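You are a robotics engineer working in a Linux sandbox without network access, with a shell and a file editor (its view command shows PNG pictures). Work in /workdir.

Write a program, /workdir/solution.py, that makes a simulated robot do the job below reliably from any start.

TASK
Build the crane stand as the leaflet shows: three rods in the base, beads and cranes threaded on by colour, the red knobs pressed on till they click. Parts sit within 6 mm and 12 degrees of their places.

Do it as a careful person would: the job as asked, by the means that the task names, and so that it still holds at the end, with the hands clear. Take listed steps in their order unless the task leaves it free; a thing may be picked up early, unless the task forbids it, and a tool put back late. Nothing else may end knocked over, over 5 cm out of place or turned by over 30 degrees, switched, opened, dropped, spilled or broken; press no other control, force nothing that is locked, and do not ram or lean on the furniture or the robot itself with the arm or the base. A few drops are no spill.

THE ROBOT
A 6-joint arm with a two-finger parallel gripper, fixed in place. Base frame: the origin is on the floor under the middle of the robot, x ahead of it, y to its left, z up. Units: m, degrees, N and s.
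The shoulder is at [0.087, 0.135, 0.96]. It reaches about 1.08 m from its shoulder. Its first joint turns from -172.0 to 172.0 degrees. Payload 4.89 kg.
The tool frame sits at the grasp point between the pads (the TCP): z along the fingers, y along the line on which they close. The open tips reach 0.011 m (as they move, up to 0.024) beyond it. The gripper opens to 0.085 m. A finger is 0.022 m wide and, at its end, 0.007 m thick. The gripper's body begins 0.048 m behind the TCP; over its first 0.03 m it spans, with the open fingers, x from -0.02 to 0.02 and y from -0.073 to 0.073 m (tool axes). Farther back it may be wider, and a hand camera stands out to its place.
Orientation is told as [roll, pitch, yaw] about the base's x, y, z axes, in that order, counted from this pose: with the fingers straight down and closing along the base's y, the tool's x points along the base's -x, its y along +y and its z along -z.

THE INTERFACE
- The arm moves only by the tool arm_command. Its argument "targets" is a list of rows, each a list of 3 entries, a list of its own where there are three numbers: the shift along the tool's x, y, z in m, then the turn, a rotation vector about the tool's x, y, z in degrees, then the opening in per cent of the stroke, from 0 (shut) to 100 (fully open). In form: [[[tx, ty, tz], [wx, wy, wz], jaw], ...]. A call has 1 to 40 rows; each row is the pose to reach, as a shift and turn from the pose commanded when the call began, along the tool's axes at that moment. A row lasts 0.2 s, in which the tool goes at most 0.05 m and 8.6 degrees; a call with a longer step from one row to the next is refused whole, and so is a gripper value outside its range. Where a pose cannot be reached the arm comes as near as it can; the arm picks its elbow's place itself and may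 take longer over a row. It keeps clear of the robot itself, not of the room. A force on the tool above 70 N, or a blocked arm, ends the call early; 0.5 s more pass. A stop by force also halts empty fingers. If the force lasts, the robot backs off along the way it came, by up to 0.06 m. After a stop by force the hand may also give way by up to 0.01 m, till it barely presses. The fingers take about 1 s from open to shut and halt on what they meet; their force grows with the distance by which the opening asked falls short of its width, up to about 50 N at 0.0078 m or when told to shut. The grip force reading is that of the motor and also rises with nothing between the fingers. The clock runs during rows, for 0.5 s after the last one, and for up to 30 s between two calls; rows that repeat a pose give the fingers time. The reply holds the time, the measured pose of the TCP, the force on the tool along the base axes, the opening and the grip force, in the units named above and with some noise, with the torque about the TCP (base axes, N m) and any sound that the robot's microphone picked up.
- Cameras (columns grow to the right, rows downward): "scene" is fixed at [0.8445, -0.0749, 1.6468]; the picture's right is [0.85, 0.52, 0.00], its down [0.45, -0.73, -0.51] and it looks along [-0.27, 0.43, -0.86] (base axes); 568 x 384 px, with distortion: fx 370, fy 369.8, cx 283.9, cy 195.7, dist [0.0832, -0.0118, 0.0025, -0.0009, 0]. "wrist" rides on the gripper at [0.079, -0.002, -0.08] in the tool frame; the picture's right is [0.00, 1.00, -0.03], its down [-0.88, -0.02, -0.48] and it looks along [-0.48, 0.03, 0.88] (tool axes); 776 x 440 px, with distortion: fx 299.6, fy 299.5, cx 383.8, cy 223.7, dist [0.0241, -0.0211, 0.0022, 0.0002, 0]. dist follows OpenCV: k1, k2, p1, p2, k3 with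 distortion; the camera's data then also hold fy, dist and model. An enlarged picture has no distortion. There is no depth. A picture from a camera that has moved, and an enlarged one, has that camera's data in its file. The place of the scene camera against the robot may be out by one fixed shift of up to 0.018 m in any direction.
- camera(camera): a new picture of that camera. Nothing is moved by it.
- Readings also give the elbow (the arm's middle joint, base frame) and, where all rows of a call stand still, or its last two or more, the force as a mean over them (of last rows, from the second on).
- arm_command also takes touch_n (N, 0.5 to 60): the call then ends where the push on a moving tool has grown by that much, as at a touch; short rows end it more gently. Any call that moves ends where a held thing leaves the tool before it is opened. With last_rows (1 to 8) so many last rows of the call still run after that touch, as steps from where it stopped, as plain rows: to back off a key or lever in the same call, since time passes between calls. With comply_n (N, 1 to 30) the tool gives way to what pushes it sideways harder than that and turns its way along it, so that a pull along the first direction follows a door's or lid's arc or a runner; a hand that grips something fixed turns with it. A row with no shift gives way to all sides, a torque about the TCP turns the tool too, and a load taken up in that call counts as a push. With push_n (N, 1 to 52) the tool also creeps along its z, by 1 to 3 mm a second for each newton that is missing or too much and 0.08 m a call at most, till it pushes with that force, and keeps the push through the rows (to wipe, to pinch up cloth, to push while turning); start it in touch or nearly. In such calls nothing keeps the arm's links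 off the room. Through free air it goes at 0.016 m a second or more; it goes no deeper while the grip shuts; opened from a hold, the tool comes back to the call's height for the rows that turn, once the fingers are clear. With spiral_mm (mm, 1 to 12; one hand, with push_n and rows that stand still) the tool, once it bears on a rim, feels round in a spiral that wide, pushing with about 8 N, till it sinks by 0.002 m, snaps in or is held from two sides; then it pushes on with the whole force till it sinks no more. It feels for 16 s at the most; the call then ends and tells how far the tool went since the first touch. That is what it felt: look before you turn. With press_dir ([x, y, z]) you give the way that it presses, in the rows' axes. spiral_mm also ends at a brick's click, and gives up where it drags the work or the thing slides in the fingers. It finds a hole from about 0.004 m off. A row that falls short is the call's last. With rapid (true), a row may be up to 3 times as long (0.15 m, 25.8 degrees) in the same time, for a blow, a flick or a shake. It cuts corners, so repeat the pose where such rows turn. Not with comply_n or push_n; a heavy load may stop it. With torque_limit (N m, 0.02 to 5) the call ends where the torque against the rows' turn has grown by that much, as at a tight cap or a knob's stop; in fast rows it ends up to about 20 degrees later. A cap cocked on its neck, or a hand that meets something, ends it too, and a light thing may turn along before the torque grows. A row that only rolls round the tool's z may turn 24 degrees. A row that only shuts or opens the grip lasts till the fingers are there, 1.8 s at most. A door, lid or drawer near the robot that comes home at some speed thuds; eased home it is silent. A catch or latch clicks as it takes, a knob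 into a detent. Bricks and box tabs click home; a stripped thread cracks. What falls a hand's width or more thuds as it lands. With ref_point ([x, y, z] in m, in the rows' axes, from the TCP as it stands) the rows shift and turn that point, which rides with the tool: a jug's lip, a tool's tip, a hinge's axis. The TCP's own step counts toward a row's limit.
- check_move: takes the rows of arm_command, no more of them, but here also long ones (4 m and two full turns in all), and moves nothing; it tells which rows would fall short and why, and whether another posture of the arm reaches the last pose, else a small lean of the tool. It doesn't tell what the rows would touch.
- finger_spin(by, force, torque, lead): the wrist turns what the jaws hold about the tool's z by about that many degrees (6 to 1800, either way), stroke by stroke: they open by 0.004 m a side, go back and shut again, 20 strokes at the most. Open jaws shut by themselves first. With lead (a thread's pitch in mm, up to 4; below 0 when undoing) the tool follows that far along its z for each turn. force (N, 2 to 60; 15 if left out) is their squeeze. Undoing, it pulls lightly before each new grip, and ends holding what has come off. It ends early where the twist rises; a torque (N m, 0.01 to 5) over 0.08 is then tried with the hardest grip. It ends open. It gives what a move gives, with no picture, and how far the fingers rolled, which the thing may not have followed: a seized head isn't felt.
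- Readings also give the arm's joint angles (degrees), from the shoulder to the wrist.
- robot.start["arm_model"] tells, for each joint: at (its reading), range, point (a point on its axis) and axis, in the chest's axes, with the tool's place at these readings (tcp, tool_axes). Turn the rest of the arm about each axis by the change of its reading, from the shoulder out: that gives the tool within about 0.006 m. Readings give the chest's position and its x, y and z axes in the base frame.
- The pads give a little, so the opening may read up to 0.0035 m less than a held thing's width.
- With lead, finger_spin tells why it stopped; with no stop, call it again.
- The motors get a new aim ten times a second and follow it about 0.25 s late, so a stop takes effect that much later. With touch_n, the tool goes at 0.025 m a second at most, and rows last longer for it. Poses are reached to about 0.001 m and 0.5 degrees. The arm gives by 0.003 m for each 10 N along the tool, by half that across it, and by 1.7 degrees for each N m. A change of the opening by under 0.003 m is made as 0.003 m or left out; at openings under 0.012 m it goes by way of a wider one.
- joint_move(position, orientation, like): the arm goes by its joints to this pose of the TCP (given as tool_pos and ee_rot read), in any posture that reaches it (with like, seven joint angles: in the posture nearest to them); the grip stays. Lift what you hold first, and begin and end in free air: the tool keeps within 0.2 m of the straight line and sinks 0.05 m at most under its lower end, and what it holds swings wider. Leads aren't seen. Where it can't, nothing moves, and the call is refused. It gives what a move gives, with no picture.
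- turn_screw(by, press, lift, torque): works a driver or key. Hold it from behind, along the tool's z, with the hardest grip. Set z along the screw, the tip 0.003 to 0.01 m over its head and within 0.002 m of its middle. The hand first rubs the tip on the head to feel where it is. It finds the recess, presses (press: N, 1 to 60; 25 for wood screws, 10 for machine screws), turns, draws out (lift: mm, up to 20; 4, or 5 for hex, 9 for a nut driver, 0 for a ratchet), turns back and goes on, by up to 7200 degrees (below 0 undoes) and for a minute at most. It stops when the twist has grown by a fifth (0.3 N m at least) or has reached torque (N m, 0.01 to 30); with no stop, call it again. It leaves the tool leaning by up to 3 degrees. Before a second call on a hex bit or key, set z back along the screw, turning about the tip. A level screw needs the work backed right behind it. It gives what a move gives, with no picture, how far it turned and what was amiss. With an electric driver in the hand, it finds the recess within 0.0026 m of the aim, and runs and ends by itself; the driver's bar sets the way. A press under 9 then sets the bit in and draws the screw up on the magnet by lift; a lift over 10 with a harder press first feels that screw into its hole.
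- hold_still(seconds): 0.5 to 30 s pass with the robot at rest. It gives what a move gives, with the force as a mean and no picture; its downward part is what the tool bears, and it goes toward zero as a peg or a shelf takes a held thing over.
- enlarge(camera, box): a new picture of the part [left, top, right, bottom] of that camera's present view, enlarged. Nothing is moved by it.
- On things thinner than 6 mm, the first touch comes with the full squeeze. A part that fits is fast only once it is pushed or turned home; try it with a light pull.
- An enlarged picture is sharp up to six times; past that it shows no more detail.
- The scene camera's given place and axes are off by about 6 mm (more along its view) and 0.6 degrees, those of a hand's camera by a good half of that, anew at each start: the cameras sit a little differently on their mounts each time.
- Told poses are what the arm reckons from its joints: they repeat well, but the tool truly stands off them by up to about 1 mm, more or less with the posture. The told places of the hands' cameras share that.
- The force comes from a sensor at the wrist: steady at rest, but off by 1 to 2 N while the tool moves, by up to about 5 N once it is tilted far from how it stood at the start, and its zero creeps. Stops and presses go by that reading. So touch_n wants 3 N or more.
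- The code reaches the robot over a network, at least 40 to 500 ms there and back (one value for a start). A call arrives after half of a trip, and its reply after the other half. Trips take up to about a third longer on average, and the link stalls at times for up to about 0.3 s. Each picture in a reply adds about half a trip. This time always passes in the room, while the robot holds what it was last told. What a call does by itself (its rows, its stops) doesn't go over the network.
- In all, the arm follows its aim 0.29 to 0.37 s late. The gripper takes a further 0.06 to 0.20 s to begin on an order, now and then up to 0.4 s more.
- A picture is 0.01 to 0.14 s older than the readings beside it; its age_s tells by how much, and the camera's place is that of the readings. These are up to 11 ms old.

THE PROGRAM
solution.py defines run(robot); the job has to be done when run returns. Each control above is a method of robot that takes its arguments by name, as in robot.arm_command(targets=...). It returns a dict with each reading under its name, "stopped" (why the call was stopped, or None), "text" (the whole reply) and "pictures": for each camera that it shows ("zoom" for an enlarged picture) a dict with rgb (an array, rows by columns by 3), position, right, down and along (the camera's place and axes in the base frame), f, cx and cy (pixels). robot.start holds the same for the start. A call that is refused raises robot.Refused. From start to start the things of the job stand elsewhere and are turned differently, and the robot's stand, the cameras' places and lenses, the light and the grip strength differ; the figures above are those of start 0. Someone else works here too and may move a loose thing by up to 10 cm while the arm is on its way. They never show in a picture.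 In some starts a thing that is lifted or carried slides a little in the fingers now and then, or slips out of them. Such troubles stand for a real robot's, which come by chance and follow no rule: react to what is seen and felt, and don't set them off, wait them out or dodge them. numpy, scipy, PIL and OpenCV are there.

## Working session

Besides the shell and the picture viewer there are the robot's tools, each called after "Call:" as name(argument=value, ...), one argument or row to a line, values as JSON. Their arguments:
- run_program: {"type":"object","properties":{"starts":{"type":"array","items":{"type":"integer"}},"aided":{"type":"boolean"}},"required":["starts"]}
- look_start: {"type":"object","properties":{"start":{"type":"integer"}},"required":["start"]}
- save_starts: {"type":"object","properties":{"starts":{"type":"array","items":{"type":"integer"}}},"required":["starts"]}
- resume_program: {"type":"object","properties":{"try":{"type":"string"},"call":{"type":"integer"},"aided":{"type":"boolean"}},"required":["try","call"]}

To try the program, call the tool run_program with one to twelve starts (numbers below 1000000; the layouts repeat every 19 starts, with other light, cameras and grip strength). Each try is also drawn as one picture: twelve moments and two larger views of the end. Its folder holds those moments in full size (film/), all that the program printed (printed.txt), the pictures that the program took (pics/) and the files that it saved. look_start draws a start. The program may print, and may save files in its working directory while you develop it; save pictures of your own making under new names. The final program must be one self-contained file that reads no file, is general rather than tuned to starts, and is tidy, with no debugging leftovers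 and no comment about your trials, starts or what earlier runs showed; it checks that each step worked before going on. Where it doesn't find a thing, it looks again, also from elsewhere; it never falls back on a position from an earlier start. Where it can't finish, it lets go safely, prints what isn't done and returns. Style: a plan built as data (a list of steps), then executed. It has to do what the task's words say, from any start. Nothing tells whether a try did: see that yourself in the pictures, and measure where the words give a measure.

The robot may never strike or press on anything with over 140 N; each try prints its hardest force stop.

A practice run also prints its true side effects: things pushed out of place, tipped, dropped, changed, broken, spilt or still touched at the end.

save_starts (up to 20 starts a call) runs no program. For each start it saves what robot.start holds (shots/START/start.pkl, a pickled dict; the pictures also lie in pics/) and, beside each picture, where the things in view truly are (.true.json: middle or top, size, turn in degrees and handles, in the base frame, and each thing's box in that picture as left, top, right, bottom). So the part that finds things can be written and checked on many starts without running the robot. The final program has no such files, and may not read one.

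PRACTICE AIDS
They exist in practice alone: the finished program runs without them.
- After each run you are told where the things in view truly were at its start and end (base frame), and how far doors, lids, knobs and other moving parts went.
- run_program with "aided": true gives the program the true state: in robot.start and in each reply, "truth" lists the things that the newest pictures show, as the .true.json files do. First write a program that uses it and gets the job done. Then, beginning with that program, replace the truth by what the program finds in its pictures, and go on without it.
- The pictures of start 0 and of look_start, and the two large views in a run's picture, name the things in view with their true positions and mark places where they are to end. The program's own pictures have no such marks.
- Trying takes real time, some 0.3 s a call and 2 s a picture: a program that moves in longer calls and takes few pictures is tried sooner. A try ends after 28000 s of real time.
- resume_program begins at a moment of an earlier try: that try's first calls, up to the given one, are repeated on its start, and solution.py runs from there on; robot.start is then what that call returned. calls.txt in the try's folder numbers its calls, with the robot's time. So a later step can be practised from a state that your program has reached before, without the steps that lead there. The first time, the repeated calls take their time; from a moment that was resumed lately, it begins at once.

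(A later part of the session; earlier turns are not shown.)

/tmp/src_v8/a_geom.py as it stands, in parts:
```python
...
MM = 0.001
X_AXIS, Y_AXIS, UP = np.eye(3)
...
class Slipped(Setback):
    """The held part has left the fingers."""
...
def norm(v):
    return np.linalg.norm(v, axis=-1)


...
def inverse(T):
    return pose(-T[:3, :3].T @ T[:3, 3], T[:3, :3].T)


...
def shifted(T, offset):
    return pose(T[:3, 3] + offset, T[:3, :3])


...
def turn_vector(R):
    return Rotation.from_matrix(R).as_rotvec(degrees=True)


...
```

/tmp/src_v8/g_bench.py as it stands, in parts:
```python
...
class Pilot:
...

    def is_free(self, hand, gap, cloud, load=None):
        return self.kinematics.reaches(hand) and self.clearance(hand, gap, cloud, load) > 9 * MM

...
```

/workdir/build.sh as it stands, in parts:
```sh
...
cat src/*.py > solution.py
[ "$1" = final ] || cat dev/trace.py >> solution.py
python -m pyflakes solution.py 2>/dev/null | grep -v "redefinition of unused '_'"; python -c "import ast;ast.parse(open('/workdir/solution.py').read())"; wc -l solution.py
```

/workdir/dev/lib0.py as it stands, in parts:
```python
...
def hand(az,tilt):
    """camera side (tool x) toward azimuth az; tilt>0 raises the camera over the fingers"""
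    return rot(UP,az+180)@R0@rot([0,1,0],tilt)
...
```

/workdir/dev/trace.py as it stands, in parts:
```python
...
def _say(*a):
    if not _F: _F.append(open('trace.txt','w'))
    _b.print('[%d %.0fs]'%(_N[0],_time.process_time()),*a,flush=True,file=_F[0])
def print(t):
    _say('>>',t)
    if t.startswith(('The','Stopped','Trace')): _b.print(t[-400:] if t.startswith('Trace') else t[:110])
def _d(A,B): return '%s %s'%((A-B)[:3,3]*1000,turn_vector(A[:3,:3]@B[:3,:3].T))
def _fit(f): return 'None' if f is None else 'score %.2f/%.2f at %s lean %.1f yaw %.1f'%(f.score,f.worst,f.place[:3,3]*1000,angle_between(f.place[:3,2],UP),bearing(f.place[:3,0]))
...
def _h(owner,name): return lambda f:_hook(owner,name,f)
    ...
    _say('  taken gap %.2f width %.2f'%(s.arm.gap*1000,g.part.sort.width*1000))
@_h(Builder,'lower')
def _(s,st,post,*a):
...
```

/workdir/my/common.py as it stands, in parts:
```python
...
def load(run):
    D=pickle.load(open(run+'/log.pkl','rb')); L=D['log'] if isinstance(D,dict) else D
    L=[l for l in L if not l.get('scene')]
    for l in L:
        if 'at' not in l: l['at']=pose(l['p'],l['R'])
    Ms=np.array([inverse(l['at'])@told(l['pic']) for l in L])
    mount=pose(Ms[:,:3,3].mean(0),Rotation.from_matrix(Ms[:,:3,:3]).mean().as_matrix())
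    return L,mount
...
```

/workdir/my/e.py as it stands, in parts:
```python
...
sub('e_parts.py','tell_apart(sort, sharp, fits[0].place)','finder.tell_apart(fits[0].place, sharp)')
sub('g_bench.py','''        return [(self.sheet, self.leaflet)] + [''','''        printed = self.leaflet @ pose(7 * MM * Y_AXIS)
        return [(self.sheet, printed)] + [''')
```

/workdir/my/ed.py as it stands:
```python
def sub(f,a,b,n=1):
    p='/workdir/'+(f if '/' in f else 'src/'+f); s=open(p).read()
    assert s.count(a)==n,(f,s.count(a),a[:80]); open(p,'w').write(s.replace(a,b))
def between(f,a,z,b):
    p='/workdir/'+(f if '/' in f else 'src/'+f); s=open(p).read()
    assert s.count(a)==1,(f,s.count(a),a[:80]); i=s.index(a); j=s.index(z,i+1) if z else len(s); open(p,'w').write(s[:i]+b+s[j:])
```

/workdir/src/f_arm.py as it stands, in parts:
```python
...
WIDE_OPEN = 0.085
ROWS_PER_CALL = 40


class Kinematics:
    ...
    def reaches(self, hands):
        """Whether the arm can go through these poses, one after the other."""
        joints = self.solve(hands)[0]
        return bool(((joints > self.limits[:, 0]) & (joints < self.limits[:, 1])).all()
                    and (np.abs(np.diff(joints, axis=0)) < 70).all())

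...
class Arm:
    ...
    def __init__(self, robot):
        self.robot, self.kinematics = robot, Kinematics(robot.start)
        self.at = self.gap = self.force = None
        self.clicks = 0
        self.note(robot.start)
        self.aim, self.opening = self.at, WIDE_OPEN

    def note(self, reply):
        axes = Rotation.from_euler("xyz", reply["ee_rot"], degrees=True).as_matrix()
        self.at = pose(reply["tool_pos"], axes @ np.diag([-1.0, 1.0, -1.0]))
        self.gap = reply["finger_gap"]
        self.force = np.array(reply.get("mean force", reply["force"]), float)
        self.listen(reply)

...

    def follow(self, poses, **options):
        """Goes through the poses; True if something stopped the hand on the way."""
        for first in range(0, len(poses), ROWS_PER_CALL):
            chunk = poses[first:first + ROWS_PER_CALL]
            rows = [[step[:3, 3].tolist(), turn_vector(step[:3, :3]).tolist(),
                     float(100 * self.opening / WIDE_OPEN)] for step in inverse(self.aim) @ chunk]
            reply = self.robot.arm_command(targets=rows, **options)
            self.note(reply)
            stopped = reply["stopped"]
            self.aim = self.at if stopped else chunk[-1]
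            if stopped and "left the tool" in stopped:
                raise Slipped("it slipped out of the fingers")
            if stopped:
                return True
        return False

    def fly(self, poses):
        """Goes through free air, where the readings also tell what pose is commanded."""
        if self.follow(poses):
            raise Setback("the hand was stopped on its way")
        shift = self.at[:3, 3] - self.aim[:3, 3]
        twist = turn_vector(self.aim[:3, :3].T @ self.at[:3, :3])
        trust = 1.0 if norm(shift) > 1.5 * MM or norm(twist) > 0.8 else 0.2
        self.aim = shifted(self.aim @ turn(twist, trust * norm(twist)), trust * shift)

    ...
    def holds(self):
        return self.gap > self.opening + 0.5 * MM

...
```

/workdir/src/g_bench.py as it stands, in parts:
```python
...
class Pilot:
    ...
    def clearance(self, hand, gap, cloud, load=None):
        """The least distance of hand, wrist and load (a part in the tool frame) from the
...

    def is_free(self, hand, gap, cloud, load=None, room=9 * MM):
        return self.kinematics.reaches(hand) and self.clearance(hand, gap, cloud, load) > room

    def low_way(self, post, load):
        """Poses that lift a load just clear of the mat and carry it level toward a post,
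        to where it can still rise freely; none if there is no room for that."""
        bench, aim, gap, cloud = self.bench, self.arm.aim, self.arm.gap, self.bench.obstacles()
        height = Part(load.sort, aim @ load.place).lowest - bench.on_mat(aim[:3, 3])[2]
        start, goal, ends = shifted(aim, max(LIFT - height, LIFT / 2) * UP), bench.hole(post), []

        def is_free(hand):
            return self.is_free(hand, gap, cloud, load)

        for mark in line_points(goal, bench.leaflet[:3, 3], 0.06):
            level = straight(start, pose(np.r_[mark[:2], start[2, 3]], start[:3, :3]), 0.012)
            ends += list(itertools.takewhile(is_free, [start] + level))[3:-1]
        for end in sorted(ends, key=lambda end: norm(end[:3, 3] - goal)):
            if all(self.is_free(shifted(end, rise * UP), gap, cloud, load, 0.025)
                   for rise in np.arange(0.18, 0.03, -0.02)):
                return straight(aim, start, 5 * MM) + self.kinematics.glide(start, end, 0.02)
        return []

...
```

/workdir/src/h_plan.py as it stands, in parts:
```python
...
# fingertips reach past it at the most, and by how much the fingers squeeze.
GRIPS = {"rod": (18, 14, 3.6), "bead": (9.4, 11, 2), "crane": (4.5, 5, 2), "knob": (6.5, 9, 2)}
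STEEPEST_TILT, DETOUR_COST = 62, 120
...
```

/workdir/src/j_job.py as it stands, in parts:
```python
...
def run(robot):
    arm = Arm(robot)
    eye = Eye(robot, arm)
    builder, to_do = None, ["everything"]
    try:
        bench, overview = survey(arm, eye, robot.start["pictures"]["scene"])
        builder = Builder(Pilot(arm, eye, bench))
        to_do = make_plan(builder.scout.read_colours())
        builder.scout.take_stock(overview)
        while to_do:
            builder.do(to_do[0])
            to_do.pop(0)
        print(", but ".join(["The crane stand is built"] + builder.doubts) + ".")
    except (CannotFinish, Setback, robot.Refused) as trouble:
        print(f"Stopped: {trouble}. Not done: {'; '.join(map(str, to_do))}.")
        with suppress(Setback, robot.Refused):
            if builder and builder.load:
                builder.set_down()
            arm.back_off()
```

```bash
cd /workdir/my && export OMP_NUM_THREADS=1 && python - <<'E'
from ed import *
between('f_arm.py','    def follow(self, poses, **options):','    def fly(self','''    def follow(self, poses, **options):
        """Goes through the poses; True if something stopped the hand on the way.
        A grip that only wavers also ends a call, so the fingers tell whether the part is gone."""
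        for _ in range(len(poses) + 3):
            chunk = poses[:ROWS_PER_CALL]
            if not chunk:
                return False
            rows = [[step[:3, 3].tolist(), turn_vector(step[:3, :3]).tolist(),
                     float(100 * self.opening / WIDE_OPEN)] for step in inverse(self.aim) @ chunk]
            reply = self.robot.arm_command(targets=rows, **options)
            self.note(reply)
            stopped = reply["stopped"]
            self.aim = self.at if stopped else chunk[-1]
            if stopped and "left the tool" not in stopped:
                break
            if stopped and not self.holds():
                raise Slipped("it slipped out of the fingers")
            nearest = np.abs(chunk - self.at).sum((1, 2)).argmin()
            poses = poses[nearest if stopped else len(chunk):]
        return True

''')
sub('f_arm.py','self.at = self.gap = self.force = None','self.at = self.gap = self.squeeze = self.force = None')
sub('f_arm.py','self.gap = reply["finger_gap"]','self.gap, self.squeeze = reply["finger_gap"], reply["grip_force"]')
sub('f_arm.py','return self.gap > self.opening + 0.5 * MM','return self.gap > self.opening + 0.8 * MM and self.squeeze > IDLE_SQUEEZE_N')
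sub('f_arm.py','ROWS_PER_CALL = 40\n','ROWS_PER_CALL = 40\nIDLE_SQUEEZE_N = 0.7\n')
sub('h_plan.py','"bead": (9.4, 11, 2), "crane": (4.5, 5, 2), "knob": (6.5, 9, 2)','"bead": (9.4, 11, 3.2), "crane": (4.5, 5, 2), "knob": (6.5, 9, 3)')
sub('g_bench.py','''            ends += list(itertools.takewhile(is_free, [start] + level))[3:-1]
        for end in sorted(ends, key=lambda end: norm(end[:3, 3] - goal)):
            if all(self.is_free(shifted(end, rise * UP), gap, cloud, load, 0.025)
                   for rise in np.arange(0.18, 0.03, -0.02)):
''','''            ends += list(itertools.takewhile(is_free, [start] + level))[:-1]
        for end in sorted(ends, key=to_go):
            if to_go(end) < to_go(start) - 0.02 and all(is_free(shifted(end, rise * UP), 0.025)
                                                        for rise in np.arange(0.18, 0.03, -0.02)):
''')
sub('g_bench.py','''        def is_free(hand):
            return self.is_free(hand, gap, cloud, load)

        for mark''','''        def is_free(hand, room=8 * MM):
            return self.kinematics.reaches(hand) and self.clearance(hand, gap, cloud, load) > room

        def to_go(hand):
            return norm((hand[:3, 3] - goal)[:2])

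        for mark''')
sub('g_bench.py','''    def is_free(self, hand, gap, cloud, load=None, room=9 * MM):
        return self.kinematics.reaches(hand) and self.clearance(hand, gap, cloud, load) > room''','''    def is_free(self, hand, gap, cloud, load=None):
        return self.kinematics.reaches(hand) and self.clearance(hand, gap, cloud, load) > 9 * MM''')
E
python t_low.py 4; cd ..; grep -n "follow(\|fly(" src/*.py | grep -v "def " | cut -c1-140; cat src/a_geom.py | head -45; python - <<'E'
import pickle,glob
import numpy as np
m=[]
for d in sorted(glob.glob('/workdir/runs/*')):
    try: st,L=pickle.load(open(d+'/calls.pkl','rb'))
    except Exception: continue
    for n,k,e in L:
        if n=='arm_command':
            o=k['targets'][-1][2]*.85
            if 8<o<9.6 and e['finger_gap']*1000-o>1.2: m.append((e['grip_force'],round(e['finger_gap']*1000-o,1),d[-12:]))
print(len(m),sorted(m)[:12], 'grip_force' in st)
E
```

```text
2012 b401>118(0.3,0.1,16) b220>199(0.1,0.4,18) b297>181(0.1,0.1,12) b365>188(0.2,0.2,18) b301>185(0.2,0.1,18) b323 NO k464 NO k330>212(0.1,0.2,17) k279>120(0.1,0.2,16)
2013 b284>165(0.2,0.1,13) b196>115(0.1,0.1,10) b144>122(0.2,0.1,10) b371>153(0.2,0.1,12) b219>164(0.1,0.1,11) b114>89(0.2,0.1,9) k473>309(0.2,0.2,21) k433>213(0.2,0.1,15) k304 NO
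2014 b498>176(0.2,0.1,12) b313>197(0.1,0.1,19) b203>146(0.1,0.1,11) b475>287(0.2,0.1,16) b251>223(0.1,0.1,16) b134>101(0.1,0.2,15) k378>330(0.1,0.2,28) k363>237(0.2,0.3,20) k98 NO
2015 b531 NO b271>200(0.1,0.4,19) b221>93(0.2,0.1,11) b488>316(0.2,0.2,22) b326>302(0.1,0.3,25) b139>93(0.1,0.2,12) k511>380(0.1,0.4,26) k364 NO k159 NO
src/f_arm.py:120:        if self.follow(poses):
src/f_arm.py:128:        self.follow(straight(self.aim, self.aim @ pose(-0.05 * UP), 0.01))
src/f_arm.py:133:            self.follow([self.aim] * 2)
src/g_bench.py:182:        self.arm.fly(self.route(goal, load))
src/i_scout.py:17:        arm.fly(arm.kinematics.glide(arm.aim, pose(camera - axes @ eye.mount[:3, 3], axes), 0.03))
src/i_scout.py:28:        arm.fly(arm.kinematics.glide(arm.aim, shifted(arm.aim, 0.04 * UP), 0.03))
src/j_job.py:130:        if (arm.follow(straight(arm.aim, shove.start, 3 * MM), touch_n=TOUCH_N)
src/j_job.py:132:            arm.fly([shifted(arm.aim, MM * UP)])
src/j_job.py:139:            arm.follow(straight(arm.aim, shifted(start, MM * UP), 6 * MM))
src/j_job.py:140:        arm.fly(straight(arm.aim, shove.entry, 8 * MM))
src/j_job.py:146:        return arm.follow(straight(arm.aim, shifted(arm.aim, way), step), touch_n=TOUCH_N)
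src/j_job.py:160:        if arm.follow(straight(arm.aim, nearly, 4 * MM) + straight(nearly, grip.hand, 1.4 * MM),
src/j_job.py:163:                arm.fly(straight(arm.aim, grasp.entry, 0.01))
src/j_job.py:165:            arm.fly([shifted(arm.aim, 0.5 * MM * UP)])
src/j_job.py:169:            arm.fly(straight(arm.aim, grasp.entry, 0.01))
src/j_job.py:183:        arm.fly(poses)
src/j_job.py:236:        arm.follow([hand for a, b, step in zip(marks, marks[1:], (4, 1.5, 5, 1.5))
src/j_job.py:244:        arm.fly(straight(arm.aim, hand_at(min(sunk, 0) - hover), 6 * MM))
src/j_job.py:254:        arm.fly(arm.kinematics.glide(arm.aim, shifted(arm.aim, rise * UP), 0.012))
src/j_job.py:286:        arm.follow(straight(arm.aim, shifted(hand, 3 * MM * UP), 4 * MM))
src/j_job.py:291:            if arm.follow(straight(arm.aim, goal, 1.3 * MM) + [goal] * 2):
src/j_job.py:294:        arm.follow(straight(arm.aim, hand, 3 * MM))
src/j_job.py:295:        arm.fly(straight(arm.aim, shifted(hand, 0.03 * UP), 8 * MM))
src/j_job.py:319:            if self.arm.follow(poses, touch_n=TOUCH_N):
"""Builds the crane stand that the leaflet shows.

The wrist camera finds the base and the parts and reads the cranes' colours off
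the leaflet. The job is then written down as a list of steps, and each step is
carried out and checked before the next one begins.
"""
import itertools
from contextlib import suppress
from dataclasses import dataclass
from functools import cached_property, lru_cache

import cv2
import numpy as np
from scipy import ndimage
from scipy.optimize import linear_sum_assignment
from scipy.spatial import ConvexHull
from scipy.spatial.distance import cdist
from scipy.spatial.transform import Rotation

MM = 0.001
X_AXIS, Y_AXIS, UP = np.eye(3)


class Setback(Exception):
    """An attempt went wrong in a way that a new attempt may put right."""


class Slipped(Setback):
    """The held part has left the fingers."""


class CannotFinish(Exception):
    """The job cannot be carried on."""


# ---------------------------------------------------------------- geometry

def norm(v):
    return np.linalg.norm(v, axis=-1)


def unit(v):
    v = np.asarray(v, float)
    return v / np.maximum(norm(v), 1e-12)[..., None]

2134 [(2.0, 2.3, '29_start2005'), (2.0, 2.4, '/014_start35'), (2.1, 2.3, '29_start2005'), (2.3, 2.3, '29_start2005'), (2.3, 2.3, '29_start2005'), (2.4, 2.3, '29_start2005'), (2.4, 2.4, '/014_start35'), (2.5, 2.3, '29_start2005'), (2.5, 2.3, '29_start2005'), (2.5, 2.3, '29_start2005'), (2.5, 2.3, '29_start2005'), (2.5, 2.3, '29_start2005')] True
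```

```bash
cd /workdir && grep -h "taken gap" runs/*/trace.txt | awk '{w=int($7+0.5); if(w<5)w=4; else if(w<12)w=11; else if(w<16)w=15; else w=17; d=$5-$7; n[w]++; if(!(w in lo)||d<lo[w])lo[w]=d; if(!(w in hi)||d>hi[w])hi[w]=d} END{for(w in n)print w,n[w],lo[w],hi[w]}'; grep -h "taken gap" runs/*/trace.txt | awk '$7<5{print $5}' | sort -n | head -8 | tr '\n' ' '; grep -h "taken gap" runs/*/trace.txt | awk '$7>9&&$7<12{print $5-$7}' | sort -n | head -8 | tr '\n' ' '
```

```text
4 236 -0.26 0.45
11 366 -0.74 0.69
15 313 -2.5 9.93
17 317 -1.17 11.86
3.40 3.40 3.40 3.50 3.50 3.50 3.50 3.50 -0.74 -0.57 -0.43 -0.35 -0.21 -0.16 -0.06 -0.04 
```

```bash
cd /workdir/my && python - <<'E'
from ed import *
sub('j_job.py','except (CannotFinish, Setback, robot.Refused) as trouble:','except Exception as trouble:')
sub('dev/trace.py',"""    _say('>>',t)
""","""    _say('>>',t)
    if t.startswith('Stopped'): _say(_tb.format_exc())
""")
sub('dev/trace.py',"""@_h(Builder,'lower')""","""@_h(Pilot,'low_way')
def _(s,post,load):
    r=yield; _say('  low way',len(r),r and (r[-1]-s.arm.aim)[:3,3]*1000,'grip',s.arm.squeeze)
@_h(Builder,'lower')""")
E
cd .. && ./build.sh && awk 'length>108' src/*.py | wc -l
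```

```text
2555 solution.py
0
```

Call:
run_program(
  starts=[2024,2025,2026,2027,2028,2029,2030,2031,2032,2033,2034,2035],
)

```text
start 2024: the program ran to its end; ended at 998 s after 451 calls; force stops 0; side effects: none; picture: runs/035_start2024/film.png
truly, at the start (base frame, m): slate crane base middle [0.634, 0.502, 0.747], turned -76.0 degrees; brass rod middle [0.906, 0.363, 0.811], turned 158.0 degrees; white paper bead middle [0.769, 0.332, 0.746], turned -17.0 degrees; small red crane middle [0.482, 0.818, 0.765], turned 37.0 degrees; white paper bead middle [0.822, 0.183, 0.754], turned 96.0 degrees; small green crane middle [0.246, 0.713, 0.757], turned -52.0 degrees; brass rod middle [0.94, 0.322, 0.811], turned 100.0 degrees; white paper bead middle [0.804, 0.242, 0.754], turned -70.0 degrees; small yellow crane middle [0.474, 0.67, 0.765], turned 37.0 degrees; white paper bead middle [0.878, 0.18, 0.754], turned 146.0 degrees; small blue crane middle [0.406, 0.76, 0.765], turned 37.0 degrees; brass rod middle [0.979, 0.285, 0.811], turned 6.0 degrees; white paper bead middle [0.887, 0.279, 0.754], turned 113.0 degrees; small orange crane middle [0.327, 0.6, 0.757], turned 175.0 degrees; white paper bead middle [0.776, 0.123, 0.754], turned -173.0 degrees; small purple crane middle [0.55, 0.728, 0.765], turned 37.0 degrees
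truly, at the end (base frame, m): slate crane base middle [0.634, 0.502, 0.747], turned -76.0 degrees; white paper bead middle [0.607, 0.609, 0.773], turned 19.0 degrees; small red crane middle [0.607, 0.609, 0.808], turned -74.0 degrees; white paper bead middle [0.607, 0.61, 0.827], turned 142.0 degrees; small green crane middle [0.606, 0.609, 0.862], turned -76.0 degrees; white paper bead middle [0.662, 0.395, 0.827], turned -69.0 degrees; small yellow crane middle [0.633, 0.502, 0.808], turned -75.0 degrees; white paper bead middle [0.662, 0.395, 0.773], turned 168.0 degrees; small blue crane middle [0.634, 0.502, 0.862], turned -76.0 degrees; brass rod middle [0.661, 0.394, 0.811], turned 3.0 degrees; white paper bead middle [0.634, 0.502, 0.827], turned 128.0 degrees; small orange crane middle [0.661, 0.394, 0.808], turned -80.0 degrees; white paper bead middle [0.635, 0.502, 0.773], turned -141.0 degrees; small purple crane middle [0.661, 0.395, 0.862], turned -76.0 degrees; red end knob middle [0.634, 0.502, 0.882], turned -33.0 degrees; red end knob middle [0.661, 0.395, 0.882], turned 145.0 degrees
The crane stand is built.

start 2025: the program ran to its end; ended at 933 s after 493 calls; force stops 0; side effects: none; picture: runs/035_start2025/film.png
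truly, at the start (base frame, m): slate crane base middle [0.618, 0.525, 0.747], turned -152.0 degrees; brass rod middle [0.888, 0.376, 0.811], turned 13.0 degrees; white paper bead middle [0.787, 0.246, 0.754], turned -155.0 degrees; small red crane middle [0.451, 0.78, 0.765], turned 43.0 degrees; white paper bead middle [0.852, 0.322, 0.754], turned 136.0 degrees; small purple crane middle [0.538, 0.86, 0.757], turned 68.0 degrees; brass rod middle [0.931, 0.344, 0.811], turned -75.0 degrees; white paper bead middle [0.699, 0.248, 0.754], turned 95.0 degrees; small yellow crane middle [0.459, 0.633, 0.765], turned 43.0 degrees; white paper bead middle [0.83, 0.277, 0.754], turned -14.0 degrees; small orange crane middle [0.389, 0.567, 0.765], turned 43.0 degrees; brass rod middle [0.964, 0.262, 0.811], turned 101.0 degrees; white paper bead middle [0.903, 0.17, 0.754], turned 121.0 degrees; small blue crane middle [0.382, 0.714, 0.765], turned 43.0 degrees; white paper bead middle [0.951, 0.288, 0.754], turned -151.0 degrees; small green crane middle [0.312, 0.649, 0.765], turned 43.0 degrees
truly, at the end (base frame, m): slate crane base middle [0.618, 0.525, 0.747], turned -152.0 degrees; white paper bead middle [0.521, 0.473, 0.827], turned -155.0 degrees; small red crane middle [0.521, 0.473, 0.808], turned 29.0 degrees; white paper bead middle [0.618, 0.525, 0.827], turned 116.0 degrees; small purple crane middle [0.521, 0.473, 0.862], turned 28.0 degrees; white paper bead middle [0.715, 0.578, 0.773], turned 84.0 degrees; small yellow crane middle [0.618, 0.525, 0.808], turned 28.0 degrees; white paper bead middle [0.618, 0.525, 0.773], turned 20.0 degrees; small orange crane middle [0.618, 0.525, 0.862], turned 27.0 degrees; white paper bead middle [0.521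, 0.473, 0.773], turned 138.0 degrees; small blue crane middle [0.715, 0.577, 0.808], turned 26.0 degrees; white paper bead middle [0.715, 0.578, 0.827], turned -70.0 degrees; small green crane middle [0.715, 0.578, 0.862], turned 29.0 degrees; red end knob middle [0.715, 0.578, 0.881], turned -11.0 degrees; red end knob middle [0.521, 0.473, 0.882], turned 41.0 degrees; red end knob middle [0.618, 0.525, 0.881], turned 166.0 degrees
The crane stand is built.

start 2026: the program ran to its end; ended at 973 s after 436 calls; force stops 0; side effects: none; picture: runs/035_start2026/film.png
truly, at the start (base frame, m): slate crane base middle [0.595, 0.428, 0.761], turned -85.0 degrees; brass rod middle [0.869, 0.307, 0.829], turned -115.0 degrees; white paper bead middle [0.678, 0.212, 0.768], turned 37.0 degrees; small red crane middle [0.466, 0.849, 0.771], turned -93.0 degrees; white paper bead middle [0.822, 0.264, 0.768], turned 157.0 degrees; small blue crane middle [0.324, 0.694, 0.779], turned 45.0 degrees; brass rod middle [0.895, 0.276, 0.829], turned 109.0 degrees; white paper bead middle [0.752, 0.178, 0.768], turned 155.0 degrees; small yellow crane middle [0.408, 0.609, 0.779], turned 45.0 degrees; white paper bead middle [0.784, 0.207, 0.768], turned -130.0 degrees; small orange crane middle [0.336, 0.537, 0.779], turned 45.0 degrees; brass rod middle [0.924, 0.216, 0.829], turned 178.0 degrees; white paper bead middle [0.786, 0.11, 0.768], turned 136.0 degrees; small purple crane middle [0.48, 0.681, 0.779], turned 45.0 degrees; white paper bead middle [0.711, 0.111, 0.768], turned -21.0 degrees; small green crane middle [0.166, 0.691, 0.773], turned -162.0 degrees
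truly, at the end (base frame, m): slate crane base middle [0.595, 0.428, 0.761], turned -85.0 degrees; white paper bead middle [0.595, 0.428, 0.846], turned 65.0 degrees; small red crane middle [0.585, 0.545, 0.825], turned -85.0 degrees; white paper bead middle [0.605, 0.311, 0.788], turned -170.0 degrees; small blue crane middle [0.585, 0.544, 0.883], turned -86.0 degrees; white paper bead middle [0.595, 0.428, 0.788], turned 180.0 degrees; small yellow crane middle [0.596, 0.427, 0.825], turned -86.0 degrees; white paper bead middle [0.585, 0.545, 0.846], turned -97.0 degrees; small orange crane middle [0.595, 0.428, 0.883], turned -85.0 degrees; white paper bead middle [0.605, 0.31, 0.846], turned 107.0 degrees; small purple crane middle [0.605, 0.31, 0.825], turned -87.0 degrees; white paper bead middle [0.586, 0.545, 0.788], turned 2.0 degrees; small green crane middle [0.605, 0.31, 0.883], turned -84.0 degrees; red end knob middle [0.585, 0.545, 0.903], turned 28.0 degrees; red end knob middle [0.595, 0.428, 0.903], turned 142.0 degrees; red end knob middle [0.605, 0.31, 0.903], turned -139.0 degrees
The crane stand is built.

start 2027: the program ran to its end; ended at 946 s after 445 calls; force stops 0; side effects: none; picture: runs/035_start2027/film.png
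truly, at the start (base frame, m): slate crane base middle [0.569, 0.34, 0.757], turned 23.0 degrees; brass rod middle [0.789, 0.161, 0.821], turned 117.0 degrees; white paper bead middle [0.701, 0.02, 0.763], turned 89.0 degrees; small red crane middle [0.436, 0.642, 0.774], turned 39.0 degrees; white paper bead middle [0.755, 0.157, 0.763], turned -130.0 degrees; small green crane middle [0.284, 0.52, 0.774], turned 39.0 degrees; brass rod middle [0.821, 0.156, 0.821], turned 79.0 degrees; white paper bead middle [0.769, -0.109, 0.763], turned 78.0 degrees; small yellow crane middle [0.432, 0.492, 0.774], turned 39.0 degrees; white paper bead middle [0.753, -0.046, 0.763], turned -77.0 degrees; small orange crane middle [0.356, 0.431, 0.774], turned 39.0 degrees; brass rod middle [0.872, 0.093, 0.821], turned 10.0 degrees; white paper bead middle [0.795, -0.068, 0.763], turned -166.0 degrees; small purple crane middle [0.507, 0.553, 0.774], turned 39.0 degrees; white paper bead middle [0.842, -0.037, 0.763], turned 176.0 degrees; small blue crane middle [0.36, 0.581, 0.774], turned 39.0 degrees
truly, at the end (base frame, m): slate crane base middle [0.569, 0.34, 0.757], turned 24.0 degrees; white paper bead middle [0.671, 0.385, 0.838], turned 149.0 degrees; small red crane middle [0.465, 0.295, 0.818], turned 26.0 degrees; white paper bead middle [0.671, 0.385, 0.782], turned -129.0 degrees; small green crane middle [0.466, 0.295, 0.873], turned 24.0 degrees; white paper bead middle [0.569, 0.34, 0.838], turned 108.0 degrees; small yellow crane middle [0.569, 0.339, 0.818], turned 25.0 degrees; white paper bead middle [0.466, 0.295, 0.782], turned -62.0 degrees; small orange crane middle [0.569, 0.34, 0.873], turned 24.0 degrees; white paper bead middle [0.569,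 0.339, 0.782], turned -173.0 degrees; small purple crane middle [0.671, 0.384, 0.818], turned 23.0 degrees; white paper bead middle [0.466, 0.296, 0.838], turned -154.0 degrees; small blue crane middle [0.671, 0.385, 0.873], turned 23.0 degrees; red end knob middle [0.569, 0.34, 0.892], turned -115.0 degrees; red end knob middle [0.671, 0.385, 0.892], turned 93.0 degrees; red end knob middle [0.466, 0.295, 0.892], turned 110.0 degrees
The crane stand is built.

start 2028: the program ran to its end; ended at 814 s after 434 calls; force stops 0; side effects: none; picture: runs/035_start2028/film.png
truly, at the start (base frame, m): slate crane base middle [0.659, 0.363, 0.761], turned 107.0 degrees; brass rod middle [0.883, 0.309, 0.825], turned -178.0 degrees; white paper bead middle [0.789, 0.09, 0.768], turned -9.0 degrees; small red crane middle [0.529, 0.812, 0.771], turned 43.0 degrees; white paper bead middle [0.828, 0.241, 0.768], turned 118.0 degrees; small green crane middle [0.317, 0.574, 0.779], turned 46.0 degrees; brass rod middle [0.933, 0.283, 0.825], turned 15.0 degrees; white paper bead middle [0.863, 0.159, 0.768], turned 12.0 degrees; small yellow crane middle [0.466, 0.565, 0.779], turned 46.0 degrees; white paper bead middle [0.879, 0.201, 0.768], turned -150.0 degrees; small orange crane middle [0.399, 0.495, 0.779], turned 46.0 degrees; brass rod middle [0.98, 0.233, 0.825], turned 78.0 degrees; white paper bead middle [0.806, 0.204, 0.768], turned -137.0 degrees; small blue crane middle [0.384, 0.644, 0.779], turned 46.0 degrees; white paper bead middle [0.966, 0.162, 0.768], turned -77.0 degrees; small purple crane middle [0.614, 0.744, 0.771], turned 152.0 degrees
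truly, at the end (base frame, m): slate crane base middle [0.659, 0.363, 0.761], turned 107.0 degrees; white paper bead middle [0.627, 0.47, 0.787], turned 16.0 degrees; small red crane middle [0.627, 0.47, 0.822], turned -73.0 degrees; white paper bead middle [0.692, 0.256, 0.787], turned 130.0 degrees; small green crane middle [0.627, 0.469, 0.877], turned -73.0 degrees; white paper bead middle [0.627, 0.47, 0.842], turned -19.0 degrees; small yellow crane middle [0.66, 0.363, 0.822], turned -72.0 degrees; white paper bead middle [0.66, 0.363, 0.787], turned -143.0 degrees; small orange crane middle [0.659, 0.363, 0.877], turned -73.0 degrees; white paper bead middle [0.659, 0.363, 0.842], turned -94.0 degrees; small blue crane middle [0.692, 0.255, 0.822], turned -73.0 degrees; white paper bead middle [0.692, 0.255, 0.842], turned -61.0 degrees; small purple crane middle [0.692, 0.255, 0.877], turned -73.0 degrees; red end knob middle [0.627, 0.47, 0.896], turned 43.0 degrees; red end knob middle [0.659, 0.363, 0.896], turned 92.0 degrees; red end knob middle [0.692, 0.256, 0.896], turned -149.0 degrees
The crane stand is built.

start 2029: the program ran to its end; ended at 883 s after 452 calls; force stops 0; side effects: none; picture: runs/035_start2029/film.png
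truly, at the start (base frame, m): slate crane base middle [0.63, 0.366, 0.747], turned -140.0 degrees; brass rod middle [0.818, 0.327, 0.812], turned 122.0 degrees; white paper bead middle [0.702, 0.235, 0.754], turned -88.0 degrees; small red crane middle [0.415, 0.722, 0.765], turned 46.0 degrees; white paper bead middle [0.788, 0.296, 0.754], turned -56.0 degrees; small blue crane middle [0.347, 0.652, 0.765], turned 46.0 degrees; brass rod middle [0.871, 0.261, 0.812], turned -7.0 degrees; white paper bead middle [0.756, 0.175, 0.754], turned 0.0 degrees; small yellow crane middle [0.428, 0.572, 0.765], turned 46.0 degrees; white paper bead middle [0.701, 0.134, 0.754], turned 18.0 degrees; small purple crane middle [0.528, 0.768, 0.757], turned 36.0 degrees; brass rod middle [0.93, 0.217, 0.812], turned 68.0 degrees; white paper bead middle [0.774, 0.247, 0.754], turned 74.0 degrees; small orange crane middle [0.36, 0.502, 0.765], turned 46.0 degrees; white paper bead middle [0.871, 0.237, 0.754], turned -86.0 degrees; small green crane middle [0.279, 0.583, 0.765], turned 46.0 degrees
truly, at the end (base frame, m): slate crane base middle [0.63, 0.366, 0.747], turned -140.0 degrees; white paper bead middle [0.63, 0.365, 0.828], turned -92.0 degrees; small red crane middle [0.716, 0.438, 0.809], turned -141.0 degrees; white paper bead middle [0.63, 0.366, 0.773], turned -53.0 degrees; small blue crane middle [0.717, 0.439, 0.864], turned -139.0 degrees; white paper bead middle [0.545, 0.293, 0.773], turned 16.0 degrees; small yellow crane middle [0.63, 0.366, 0.809], turned -140.0 degrees; white paper bead middle [0.717, 0.439, 0.773], turned 66.0 degrees; small purple crane middle [0.63, 0.365, 0.864], turned -139.0 degrees; white paper bead middle [0.717, 0.439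, 0.828], turned 92.0 degrees; small orange crane middle [0.545, 0.293, 0.809], turned -140.0 degrees; white paper bead middle [0.545, 0.293, 0.828], turned -64.0 degrees; small green crane middle [0.545, 0.293, 0.864], turned -140.0 degrees; red end knob middle [0.631, 0.366, 0.883], turned -147.0 degrees; red end knob middle [0.545, 0.293, 0.883], turned 88.0 degrees; red end knob middle [0.716, 0.439, 0.883], turned 31.0 degrees
The crane stand is built.

start 2030: the program ran to its end; ended at 852 s after 454 calls; force stops 0; side effects: none; picture: runs/035_start2030/film.png
truly, at the start (base frame, m): slate crane base middle [0.596, 0.529, 0.748], turned 49.0 degrees; brass rod middle [0.896, 0.333, 0.811], turned 0.0 degrees; white paper bead middle [0.727, 0.208, 0.755], turned 152.0 degrees; small red crane middle [0.562, 0.838, 0.758], turned 124.0 degrees; white paper bead middle [0.815, 0.359, 0.747], turned 95.0 degrees; small green crane middle [0.254, 0.701, 0.758], turned 146.0 degrees; brass rod middle [0.924, 0.323, 0.811], turned 54.0 degrees; white paper bead middle [0.773, 0.177, 0.755], turned -88.0 degrees; small yellow crane middle [0.473, 0.635, 0.765], turned 51.0 degrees; white paper bead middle [0.9, 0.249, 0.755], turned -155.0 degrees; small orange crane middle [0.413, 0.561, 0.765], turned 51.0 degrees; brass rod middle [0.984, 0.255, 0.811], turned -159.0 degrees; white paper bead middle [0.843, 0.128, 0.755], turned -88.0 degrees; small purple crane middle [0.532, 0.709, 0.765], turned 51.0 degrees; white paper bead middle [0.9, 0.147, 0.755], turned -22.0 degrees; small blue crane middle [0.324, 0.762, 0.76], turned -78.0 degrees
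truly, at the end (base frame, m): slate crane base middle [0.596, 0.529, 0.748], turned 49.0 degrees; white paper bead middle [0.524, 0.447, 0.828], turned -177.0 degrees; small red crane middle [0.523, 0.446, 0.808], turned 47.0 degrees; white paper bead middle [0.668, 0.612, 0.773], turned 102.0 degrees; small green crane middle [0.524, 0.447, 0.862], turned 48.0 degrees; white paper bead middle [0.596, 0.53, 0.828], turned -66.0 degrees; small yellow crane middle [0.596, 0.529, 0.808], turned 50.0 degrees; white paper bead middle [0.669, 0.612, 0.828], turned -93.0 degrees; small orange crane middle [0.596, 0.53, 0.862], turned 48.0 degrees; small purple crane middle [0.668, 0.612, 0.808], turned 49.0 degrees; white paper bead middle [0.596, 0.529, 0.773], turned 2.0 degrees; small blue crane middle [0.668, 0.612, 0.862], turned 49.0 degrees; red end knob middle [0.668, 0.612, 0.881], turned -52.0 degrees; red end knob middle [0.596, 0.529, 0.881], turned 57.0 degrees; red end knob middle [0.523, 0.446, 0.881], turned 84.0 degrees; crane board middle [0.429, 0.67, 0.744], turned -39.0 degrees
The crane stand is built.

start 2031: the program ran to its end; ended at 883 s after 466 calls; force stops 0; side effects: none; picture: runs/035_start2031/film.png
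truly, at the start (base frame, m): slate crane base middle [0.553, 0.466, 0.748], turned -20.0 degrees; brass rod middle [0.769, 0.326, 0.815], turned -83.0 degrees; white paper bead middle [0.765, 0.117, 0.755], turned -55.0 degrees; small red crane middle [0.35, 0.788, 0.766], turned 40.0 degrees; white paper bead middle [0.735, 0.342, 0.755], turned -130.0 degrees; small green crane middle [0.196, 0.656, 0.766], turned 40.0 degrees; brass rod middle [0.827, 0.328, 0.815], turned 100.0 degrees; white paper bead middle [0.705, 0.206, 0.755], turned -79.0 degrees; small yellow crane middle [0.35, 0.631, 0.766], turned 40.0 degrees; white paper bead middle [0.657, 0.211, 0.755], turned -59.0 degrees; small orange crane middle [0.273, 0.565, 0.766], turned 40.0 degrees; brass rod middle [0.865, 0.28, 0.815], turned -14.0 degrees; white paper bead middle [0.613, 0.142, 0.755], turned -135.0 degrees; small purple crane middle [0.427, 0.697, 0.766], turned 40.0 degrees; white paper bead middle [0.844, 0.189, 0.755], turned -111.0 degrees; small blue crane middle [0.273, 0.722, 0.766], turned 40.0 degrees
truly, at the end (base frame, m): slate crane base middle [0.553, 0.466, 0.748], turned -20.0 degrees; white paper bead middle [0.663, 0.425, 0.832], turned 19.0 degrees; small red crane middle [0.443, 0.507, 0.812], turned -20.0 degrees; white paper bead middle [0.552, 0.466, 0.774], turned -119.0 degrees; small green crane middle [0.443, 0.507, 0.869], turned -21.0 degrees; white paper bead middle [0.554, 0.466, 0.832], turned -19.0 degrees; small yellow crane middle [0.553, 0.466, 0.812], turned -20.0 degrees; white paper bead middle [0.443, 0.508, 0.832], turned -44.0 degrees; small orange crane middle [0.552, 0.466, 0.869], turned -21.0 degrees; white paper bead middle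 [0.444, 0.507, 0.774], turned -89.0 degrees; small purple crane middle [0.663, 0.425, 0.812], turned -22.0 degrees; white paper bead middle [0.663, 0.425, 0.774], turned -92.0 degrees; small blue crane middle [0.663, 0.425, 0.869], turned -20.0 degrees; red end knob middle [0.663, 0.425, 0.889], turned -148.0 degrees; red end knob middle [0.443, 0.507, 0.889], turned 174.0 degrees; red end knob middle [0.553, 0.466, 0.889], turned 20.0 degrees
The crane stand is built.

start 2032: the program ran to its end; ended at 1066 s after 370 calls; force stops 0; side effects: none; picture: runs/035_start2032/film.png
truly, at the start (base frame, m): slate crane base middle [0.691, 0.451, 0.754], turned -88.0 degrees; brass rod middle [0.921, 0.334, 0.818], turned -56.0 degrees; white paper bead middle [0.752, 0.241, 0.753], turned 99.0 degrees; small red crane middle [0.513, 0.79, 0.772], turned 49.0 degrees; white paper bead middle [0.839, 0.321, 0.753], turned 157.0 degrees; small blue crane middle [0.449, 0.718, 0.772], turned 49.0 degrees; brass rod middle [0.955, 0.307, 0.818], turned 47.0 degrees; white paper bead middle [0.856, 0.194, 0.761], turned 94.0 degrees; small yellow crane middle [0.535, 0.644, 0.772], turned 49.0 degrees; white paper bead middle [0.844, 0.226, 0.761], turned 46.0 degrees; small orange crane middle [0.471, 0.571, 0.772], turned 49.0 degrees; brass rod middle [1.006, 0.219, 0.818], turned 173.0 degrees; white paper bead middle [0.75, 0.164, 0.761], turned -38.0 degrees; small green crane middle [0.318, 0.693, 0.766], turned 165.0 degrees; white paper bead middle [0.807, 0.136, 0.761], turned 87.0 degrees; small purple crane middle [0.598, 0.716, 0.772], turned 49.0 degrees
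truly, at the end (base frame, m): slate crane base middle [0.691, 0.451, 0.754], turned -88.0 degrees; brass rod middle [0.687, 0.562, 0.818], turned -41.0 degrees; white paper bead middle [0.752, 0.241, 0.753], turned 99.0 degrees; small red crane middle [0.513, 0.79, 0.772], turned 49.0 degrees; white paper bead middle [0.839, 0.321, 0.753], turned 157.0 degrees; small blue crane middle [0.449, 0.718, 0.772], turned 49.0 degrees; brass rod middle [0.691, 0.451, 0.818], turned 62.0 degrees; white paper bead middle [0.855, 0.192, 0.761], turned 94.0 degrees; small yellow crane middle [0.535, 0.644, 0.772], turned 49.0 degrees; white paper bead middle [0.843, 0.224, 0.761], turned 46.0 degrees; small orange crane middle [0.471, 0.571, 0.772], turned 49.0 degrees; brass rod middle [1.067, 0.222, 0.744], turned 40.0 degrees; white paper bead middle [0.749, 0.162, 0.761], turned -38.0 degrees; small green crane middle [0.318, 0.693, 0.766], turned 165.0 degrees; white paper bead middle [0.806, 0.134, 0.761], turned 87.0 degrees; small purple crane middle [0.598, 0.716, 0.772], turned 49.0 degrees
Stopped: gave up on: put the rod (right). Not done: put the rod (right); put the bead (left); put the bead (mi

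start 2033: the program ran to its end; ended at 1081 s after 535 calls; force stops 0; side effects: none; picture: runs/035_start2033/film.png
truly, at the start (base frame, m): slate crane base middle [0.603, 0.394, 0.754], turned -49.0 degrees; brass rod middle [0.834, 0.298, 0.822], turned -14.0 degrees; white paper bead middle [0.732, 0.181, 0.761], turned -123.0 degrees; small red crane middle [0.49, 0.753, 0.764], turned -126.0 degrees; white paper bead middle [0.725, 0.106, 0.761], turned 120.0 degrees; small purple crane middle [0.431, 0.646, 0.772], turned 47.0 degrees; brass rod middle [0.88, 0.265, 0.822], turned 66.0 degrees; white paper bead middle [0.799, 0.14, 0.761], turned -20.0 degrees; small yellow crane middle [0.362, 0.571, 0.772], turned 47.0 degrees; white paper bead middle [0.785, 0.221, 0.761], turned 8.0 degrees; small orange crane middle [0.292, 0.496, 0.772], turned 47.0 degrees; brass rod middle [0.93, 0.249, 0.822], turned 76.0 degrees; white paper bead middle [0.815, 0.105, 0.761], turned -147.0 degrees; small blue crane middle [0.274, 0.652, 0.772], turned 47.0 degrees; white paper bead middle [0.898, 0.152, 0.761], turned -79.0 degrees; small green crane middle [0.204, 0.577, 0.772], turned 47.0 degrees
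truly, at the end (base frame, m): slate crane base middle [0.603, 0.394, 0.754], turned -49.0 degrees; white paper bead middle [0.681, 0.306, 0.839], turned -152.0 degrees; small red crane middle [0.524, 0.483, 0.818], turned -49.0 degrees; white paper bead middle [0.603, 0.394, 0.781], turned 142.0 degrees; small purple crane middle [0.525, 0.483, 0.876], turned -49.0 degrees; white paper bead middle [0.681, 0.306, 0.781], turned 30.0 degrees; small yellow crane middle [0.603, 0.394, 0.818], turned -48.0 degrees; white paper bead middle [0.603, 0.394, 0.839], turned 9.0 degrees; small orange crane middle [0.603, 0.394, 0.876], turned -51.0 degrees; white paper bead middle [0.525, 0.483, 0.839], turned -131.0 degrees; small blue crane middle [0.681, 0.306, 0.818], turned -49.0 degrees; white paper bead middle [0.526, 0.482, 0.781], turned -35.0 degrees; small green crane middle [0.681, 0.305, 0.876], turned -49.0 degrees; red end knob middle [0.525, 0.483, 0.896], turned -116.0 degrees; red end knob middle [0.681, 0.305, 0.896], turned 159.0 degrees; red end knob middle [0.603, 0.394, 0.896], turned 163.0 degrees
The crane stand is built.

start 2034: the program ran to its end; ended at 968 s after 476 calls; force stops 0; side effects: none; picture: runs/035_start2034/film.png
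truly, at the start (base frame, m): slate crane base middle [0.569, 0.378, 0.748], turned 129.0 degrees; brass rod middle [0.796, 0.257, 0.814], turned -78.0 degrees; white paper bead middle [0.693, 0.158, 0.754], turned -28.0 degrees; small red crane middle [0.411, 0.729, 0.766], turned 39.0 degrees; white paper bead middle [0.732, 0.096, 0.754], turned 114.0 degrees; small blue crane middle [0.333, 0.667, 0.766], turned 39.0 degrees; brass rod middle [0.811, 0.234, 0.814], turned 96.0 degrees; white paper bead middle [0.746, -0.001, 0.754], turned -127.0 degrees; small yellow crane middle [0.407, 0.575, 0.766], turned 39.0 degrees; white paper bead middle [0.764, 0.188, 0.754], turned 160.0 degrees; small orange crane middle [0.328, 0.512, 0.766], turned 39.0 degrees; brass rod middle [0.875, 0.178, 0.814], turned -148.0 degrees; white paper bead middle [0.626, 0.067, 0.754], turned 83.0 degrees; small green crane middle [0.255, 0.604, 0.766], turned 39.0 degrees; white paper bead middle [0.795, 0.081, 0.754], turned 90.0 degrees; small purple crane middle [0.485, 0.637, 0.766], turned 39.0 degrees
truly, at the end (base frame, m): slate crane base middle [0.569, 0.378, 0.748], turned 129.0 degrees; brass rod middle [0.641, 0.287, 0.814], turned -81.0 degrees; white paper bead middle [0.641, 0.287, 0.831], turned -27.0 degrees; small red crane middle [0.497, 0.468, 0.811], turned -52.0 degrees; white paper bead middle [0.569, 0.378, 0.831], turned 143.0 degrees; small blue crane middle [0.496, 0.468, 0.868], turned -52.0 degrees; white paper bead middle [0.496, 0.468, 0.774], turned -87.0 degrees; small yellow crane middle [0.569, 0.378, 0.811], turned -51.0 degrees; white paper bead middle [0.569, 0.378, 0.774], turned 164.0 degrees; small orange crane middle [0.569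, 0.378, 0.868], turned -51.0 degrees; white paper bead middle [0.641, 0.287, 0.774], turned 73.0 degrees; small green crane middle [0.642, 0.288, 0.811], turned -52.0 degrees; white paper bead middle [0.497, 0.468, 0.831], turned 58.0 degrees; small purple crane middle [0.641, 0.288, 0.868], turned -50.0 degrees; red end knob middle [0.496, 0.468, 0.887], turned 148.0 degrees; red end knob middle [0.641, 0.288, 0.889], turned -103.0 degrees
The crane stand is built.

start 2035: the program ran to its end; ended at 810 s after 444 calls; force stops 0; side effects: none; picture: runs/035_start2035/film.png
truly, at the start (base frame, m): slate crane base middle [0.595, 0.422, 0.762], turned 63.0 degrees; brass rod middle [0.848, 0.279, 0.825], turned -81.0 degrees; white paper bead middle [0.698, 0.135, 0.768], turned 47.0 degrees; small red crane middle [0.42, 0.721, 0.779], turned 44.0 degrees; white paper bead middle [0.779, 0.302, 0.761], turned -150.0 degrees; small purple crane middle [0.497, 0.64, 0.779], turned 44.0 degrees; brass rod middle [0.877, 0.215, 0.825], turned -51.0 degrees; white paper bead middle [0.763, 0.088, 0.768], turned -158.0 degrees; small yellow crane middle [0.428, 0.574, 0.779], turned 44.0 degrees; white paper bead middle [0.824, 0.143, 0.768], turned -85.0 degrees; small orange crane middle [0.359, 0.509, 0.779], turned 44.0 degrees; brass rod middle [0.947, 0.18, 0.825], turned 164.0 degrees; white paper bead middle [0.778, 0.065, 0.768], turned 6.0 degrees; small blue crane middle [0.351, 0.655, 0.779], turned 44.0 degrees; white paper bead middle [0.711, 0.096, 0.768], turned 19.0 degrees; small green crane middle [0.187, 0.622, 0.772], turned 104.0 degrees
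truly, at the end (base frame, m): slate crane base middle [0.595, 0.422, 0.762], turned 63.0 degrees; white paper bead middle [0.545, 0.325, 0.787], turned 59.0 degrees; small red crane middle [0.646, 0.52, 0.822], turned -117.0 degrees; white paper bead middle [0.646, 0.521, 0.787], turned -133.0 degrees; small purple crane middle [0.647, 0.52, 0.876], turned -117.0 degrees; white paper bead middle [0.596, 0.422, 0.841], turned -96.0 degrees; small yellow crane middle [0.596, 0.423, 0.822], turned -117.0 degrees; white paper bead middle [0.595, 0.422, 0.787], turned -86.0 degrees; small orange crane middle [0.596, 0.423, 0.876], turned -118.0 degrees; white paper bead middle [0.545, 0.325, 0.841], turned 40.0 degrees; small blue crane middle [0.545, 0.325, 0.822], turned -117.0 degrees; white paper bead middle [0.647, 0.52, 0.841], turned 20.0 degrees; small green crane middle [0.545, 0.325, 0.876], turned -117.0 degrees; red end knob middle [0.596, 0.422, 0.895], turned -18.0 degrees; red end knob middle [0.646, 0.52, 0.896], turned 104.0 degrees; red end knob middle [0.545, 0.325, 0.895], turned -110.0 degrees
The crane stand is built.
```

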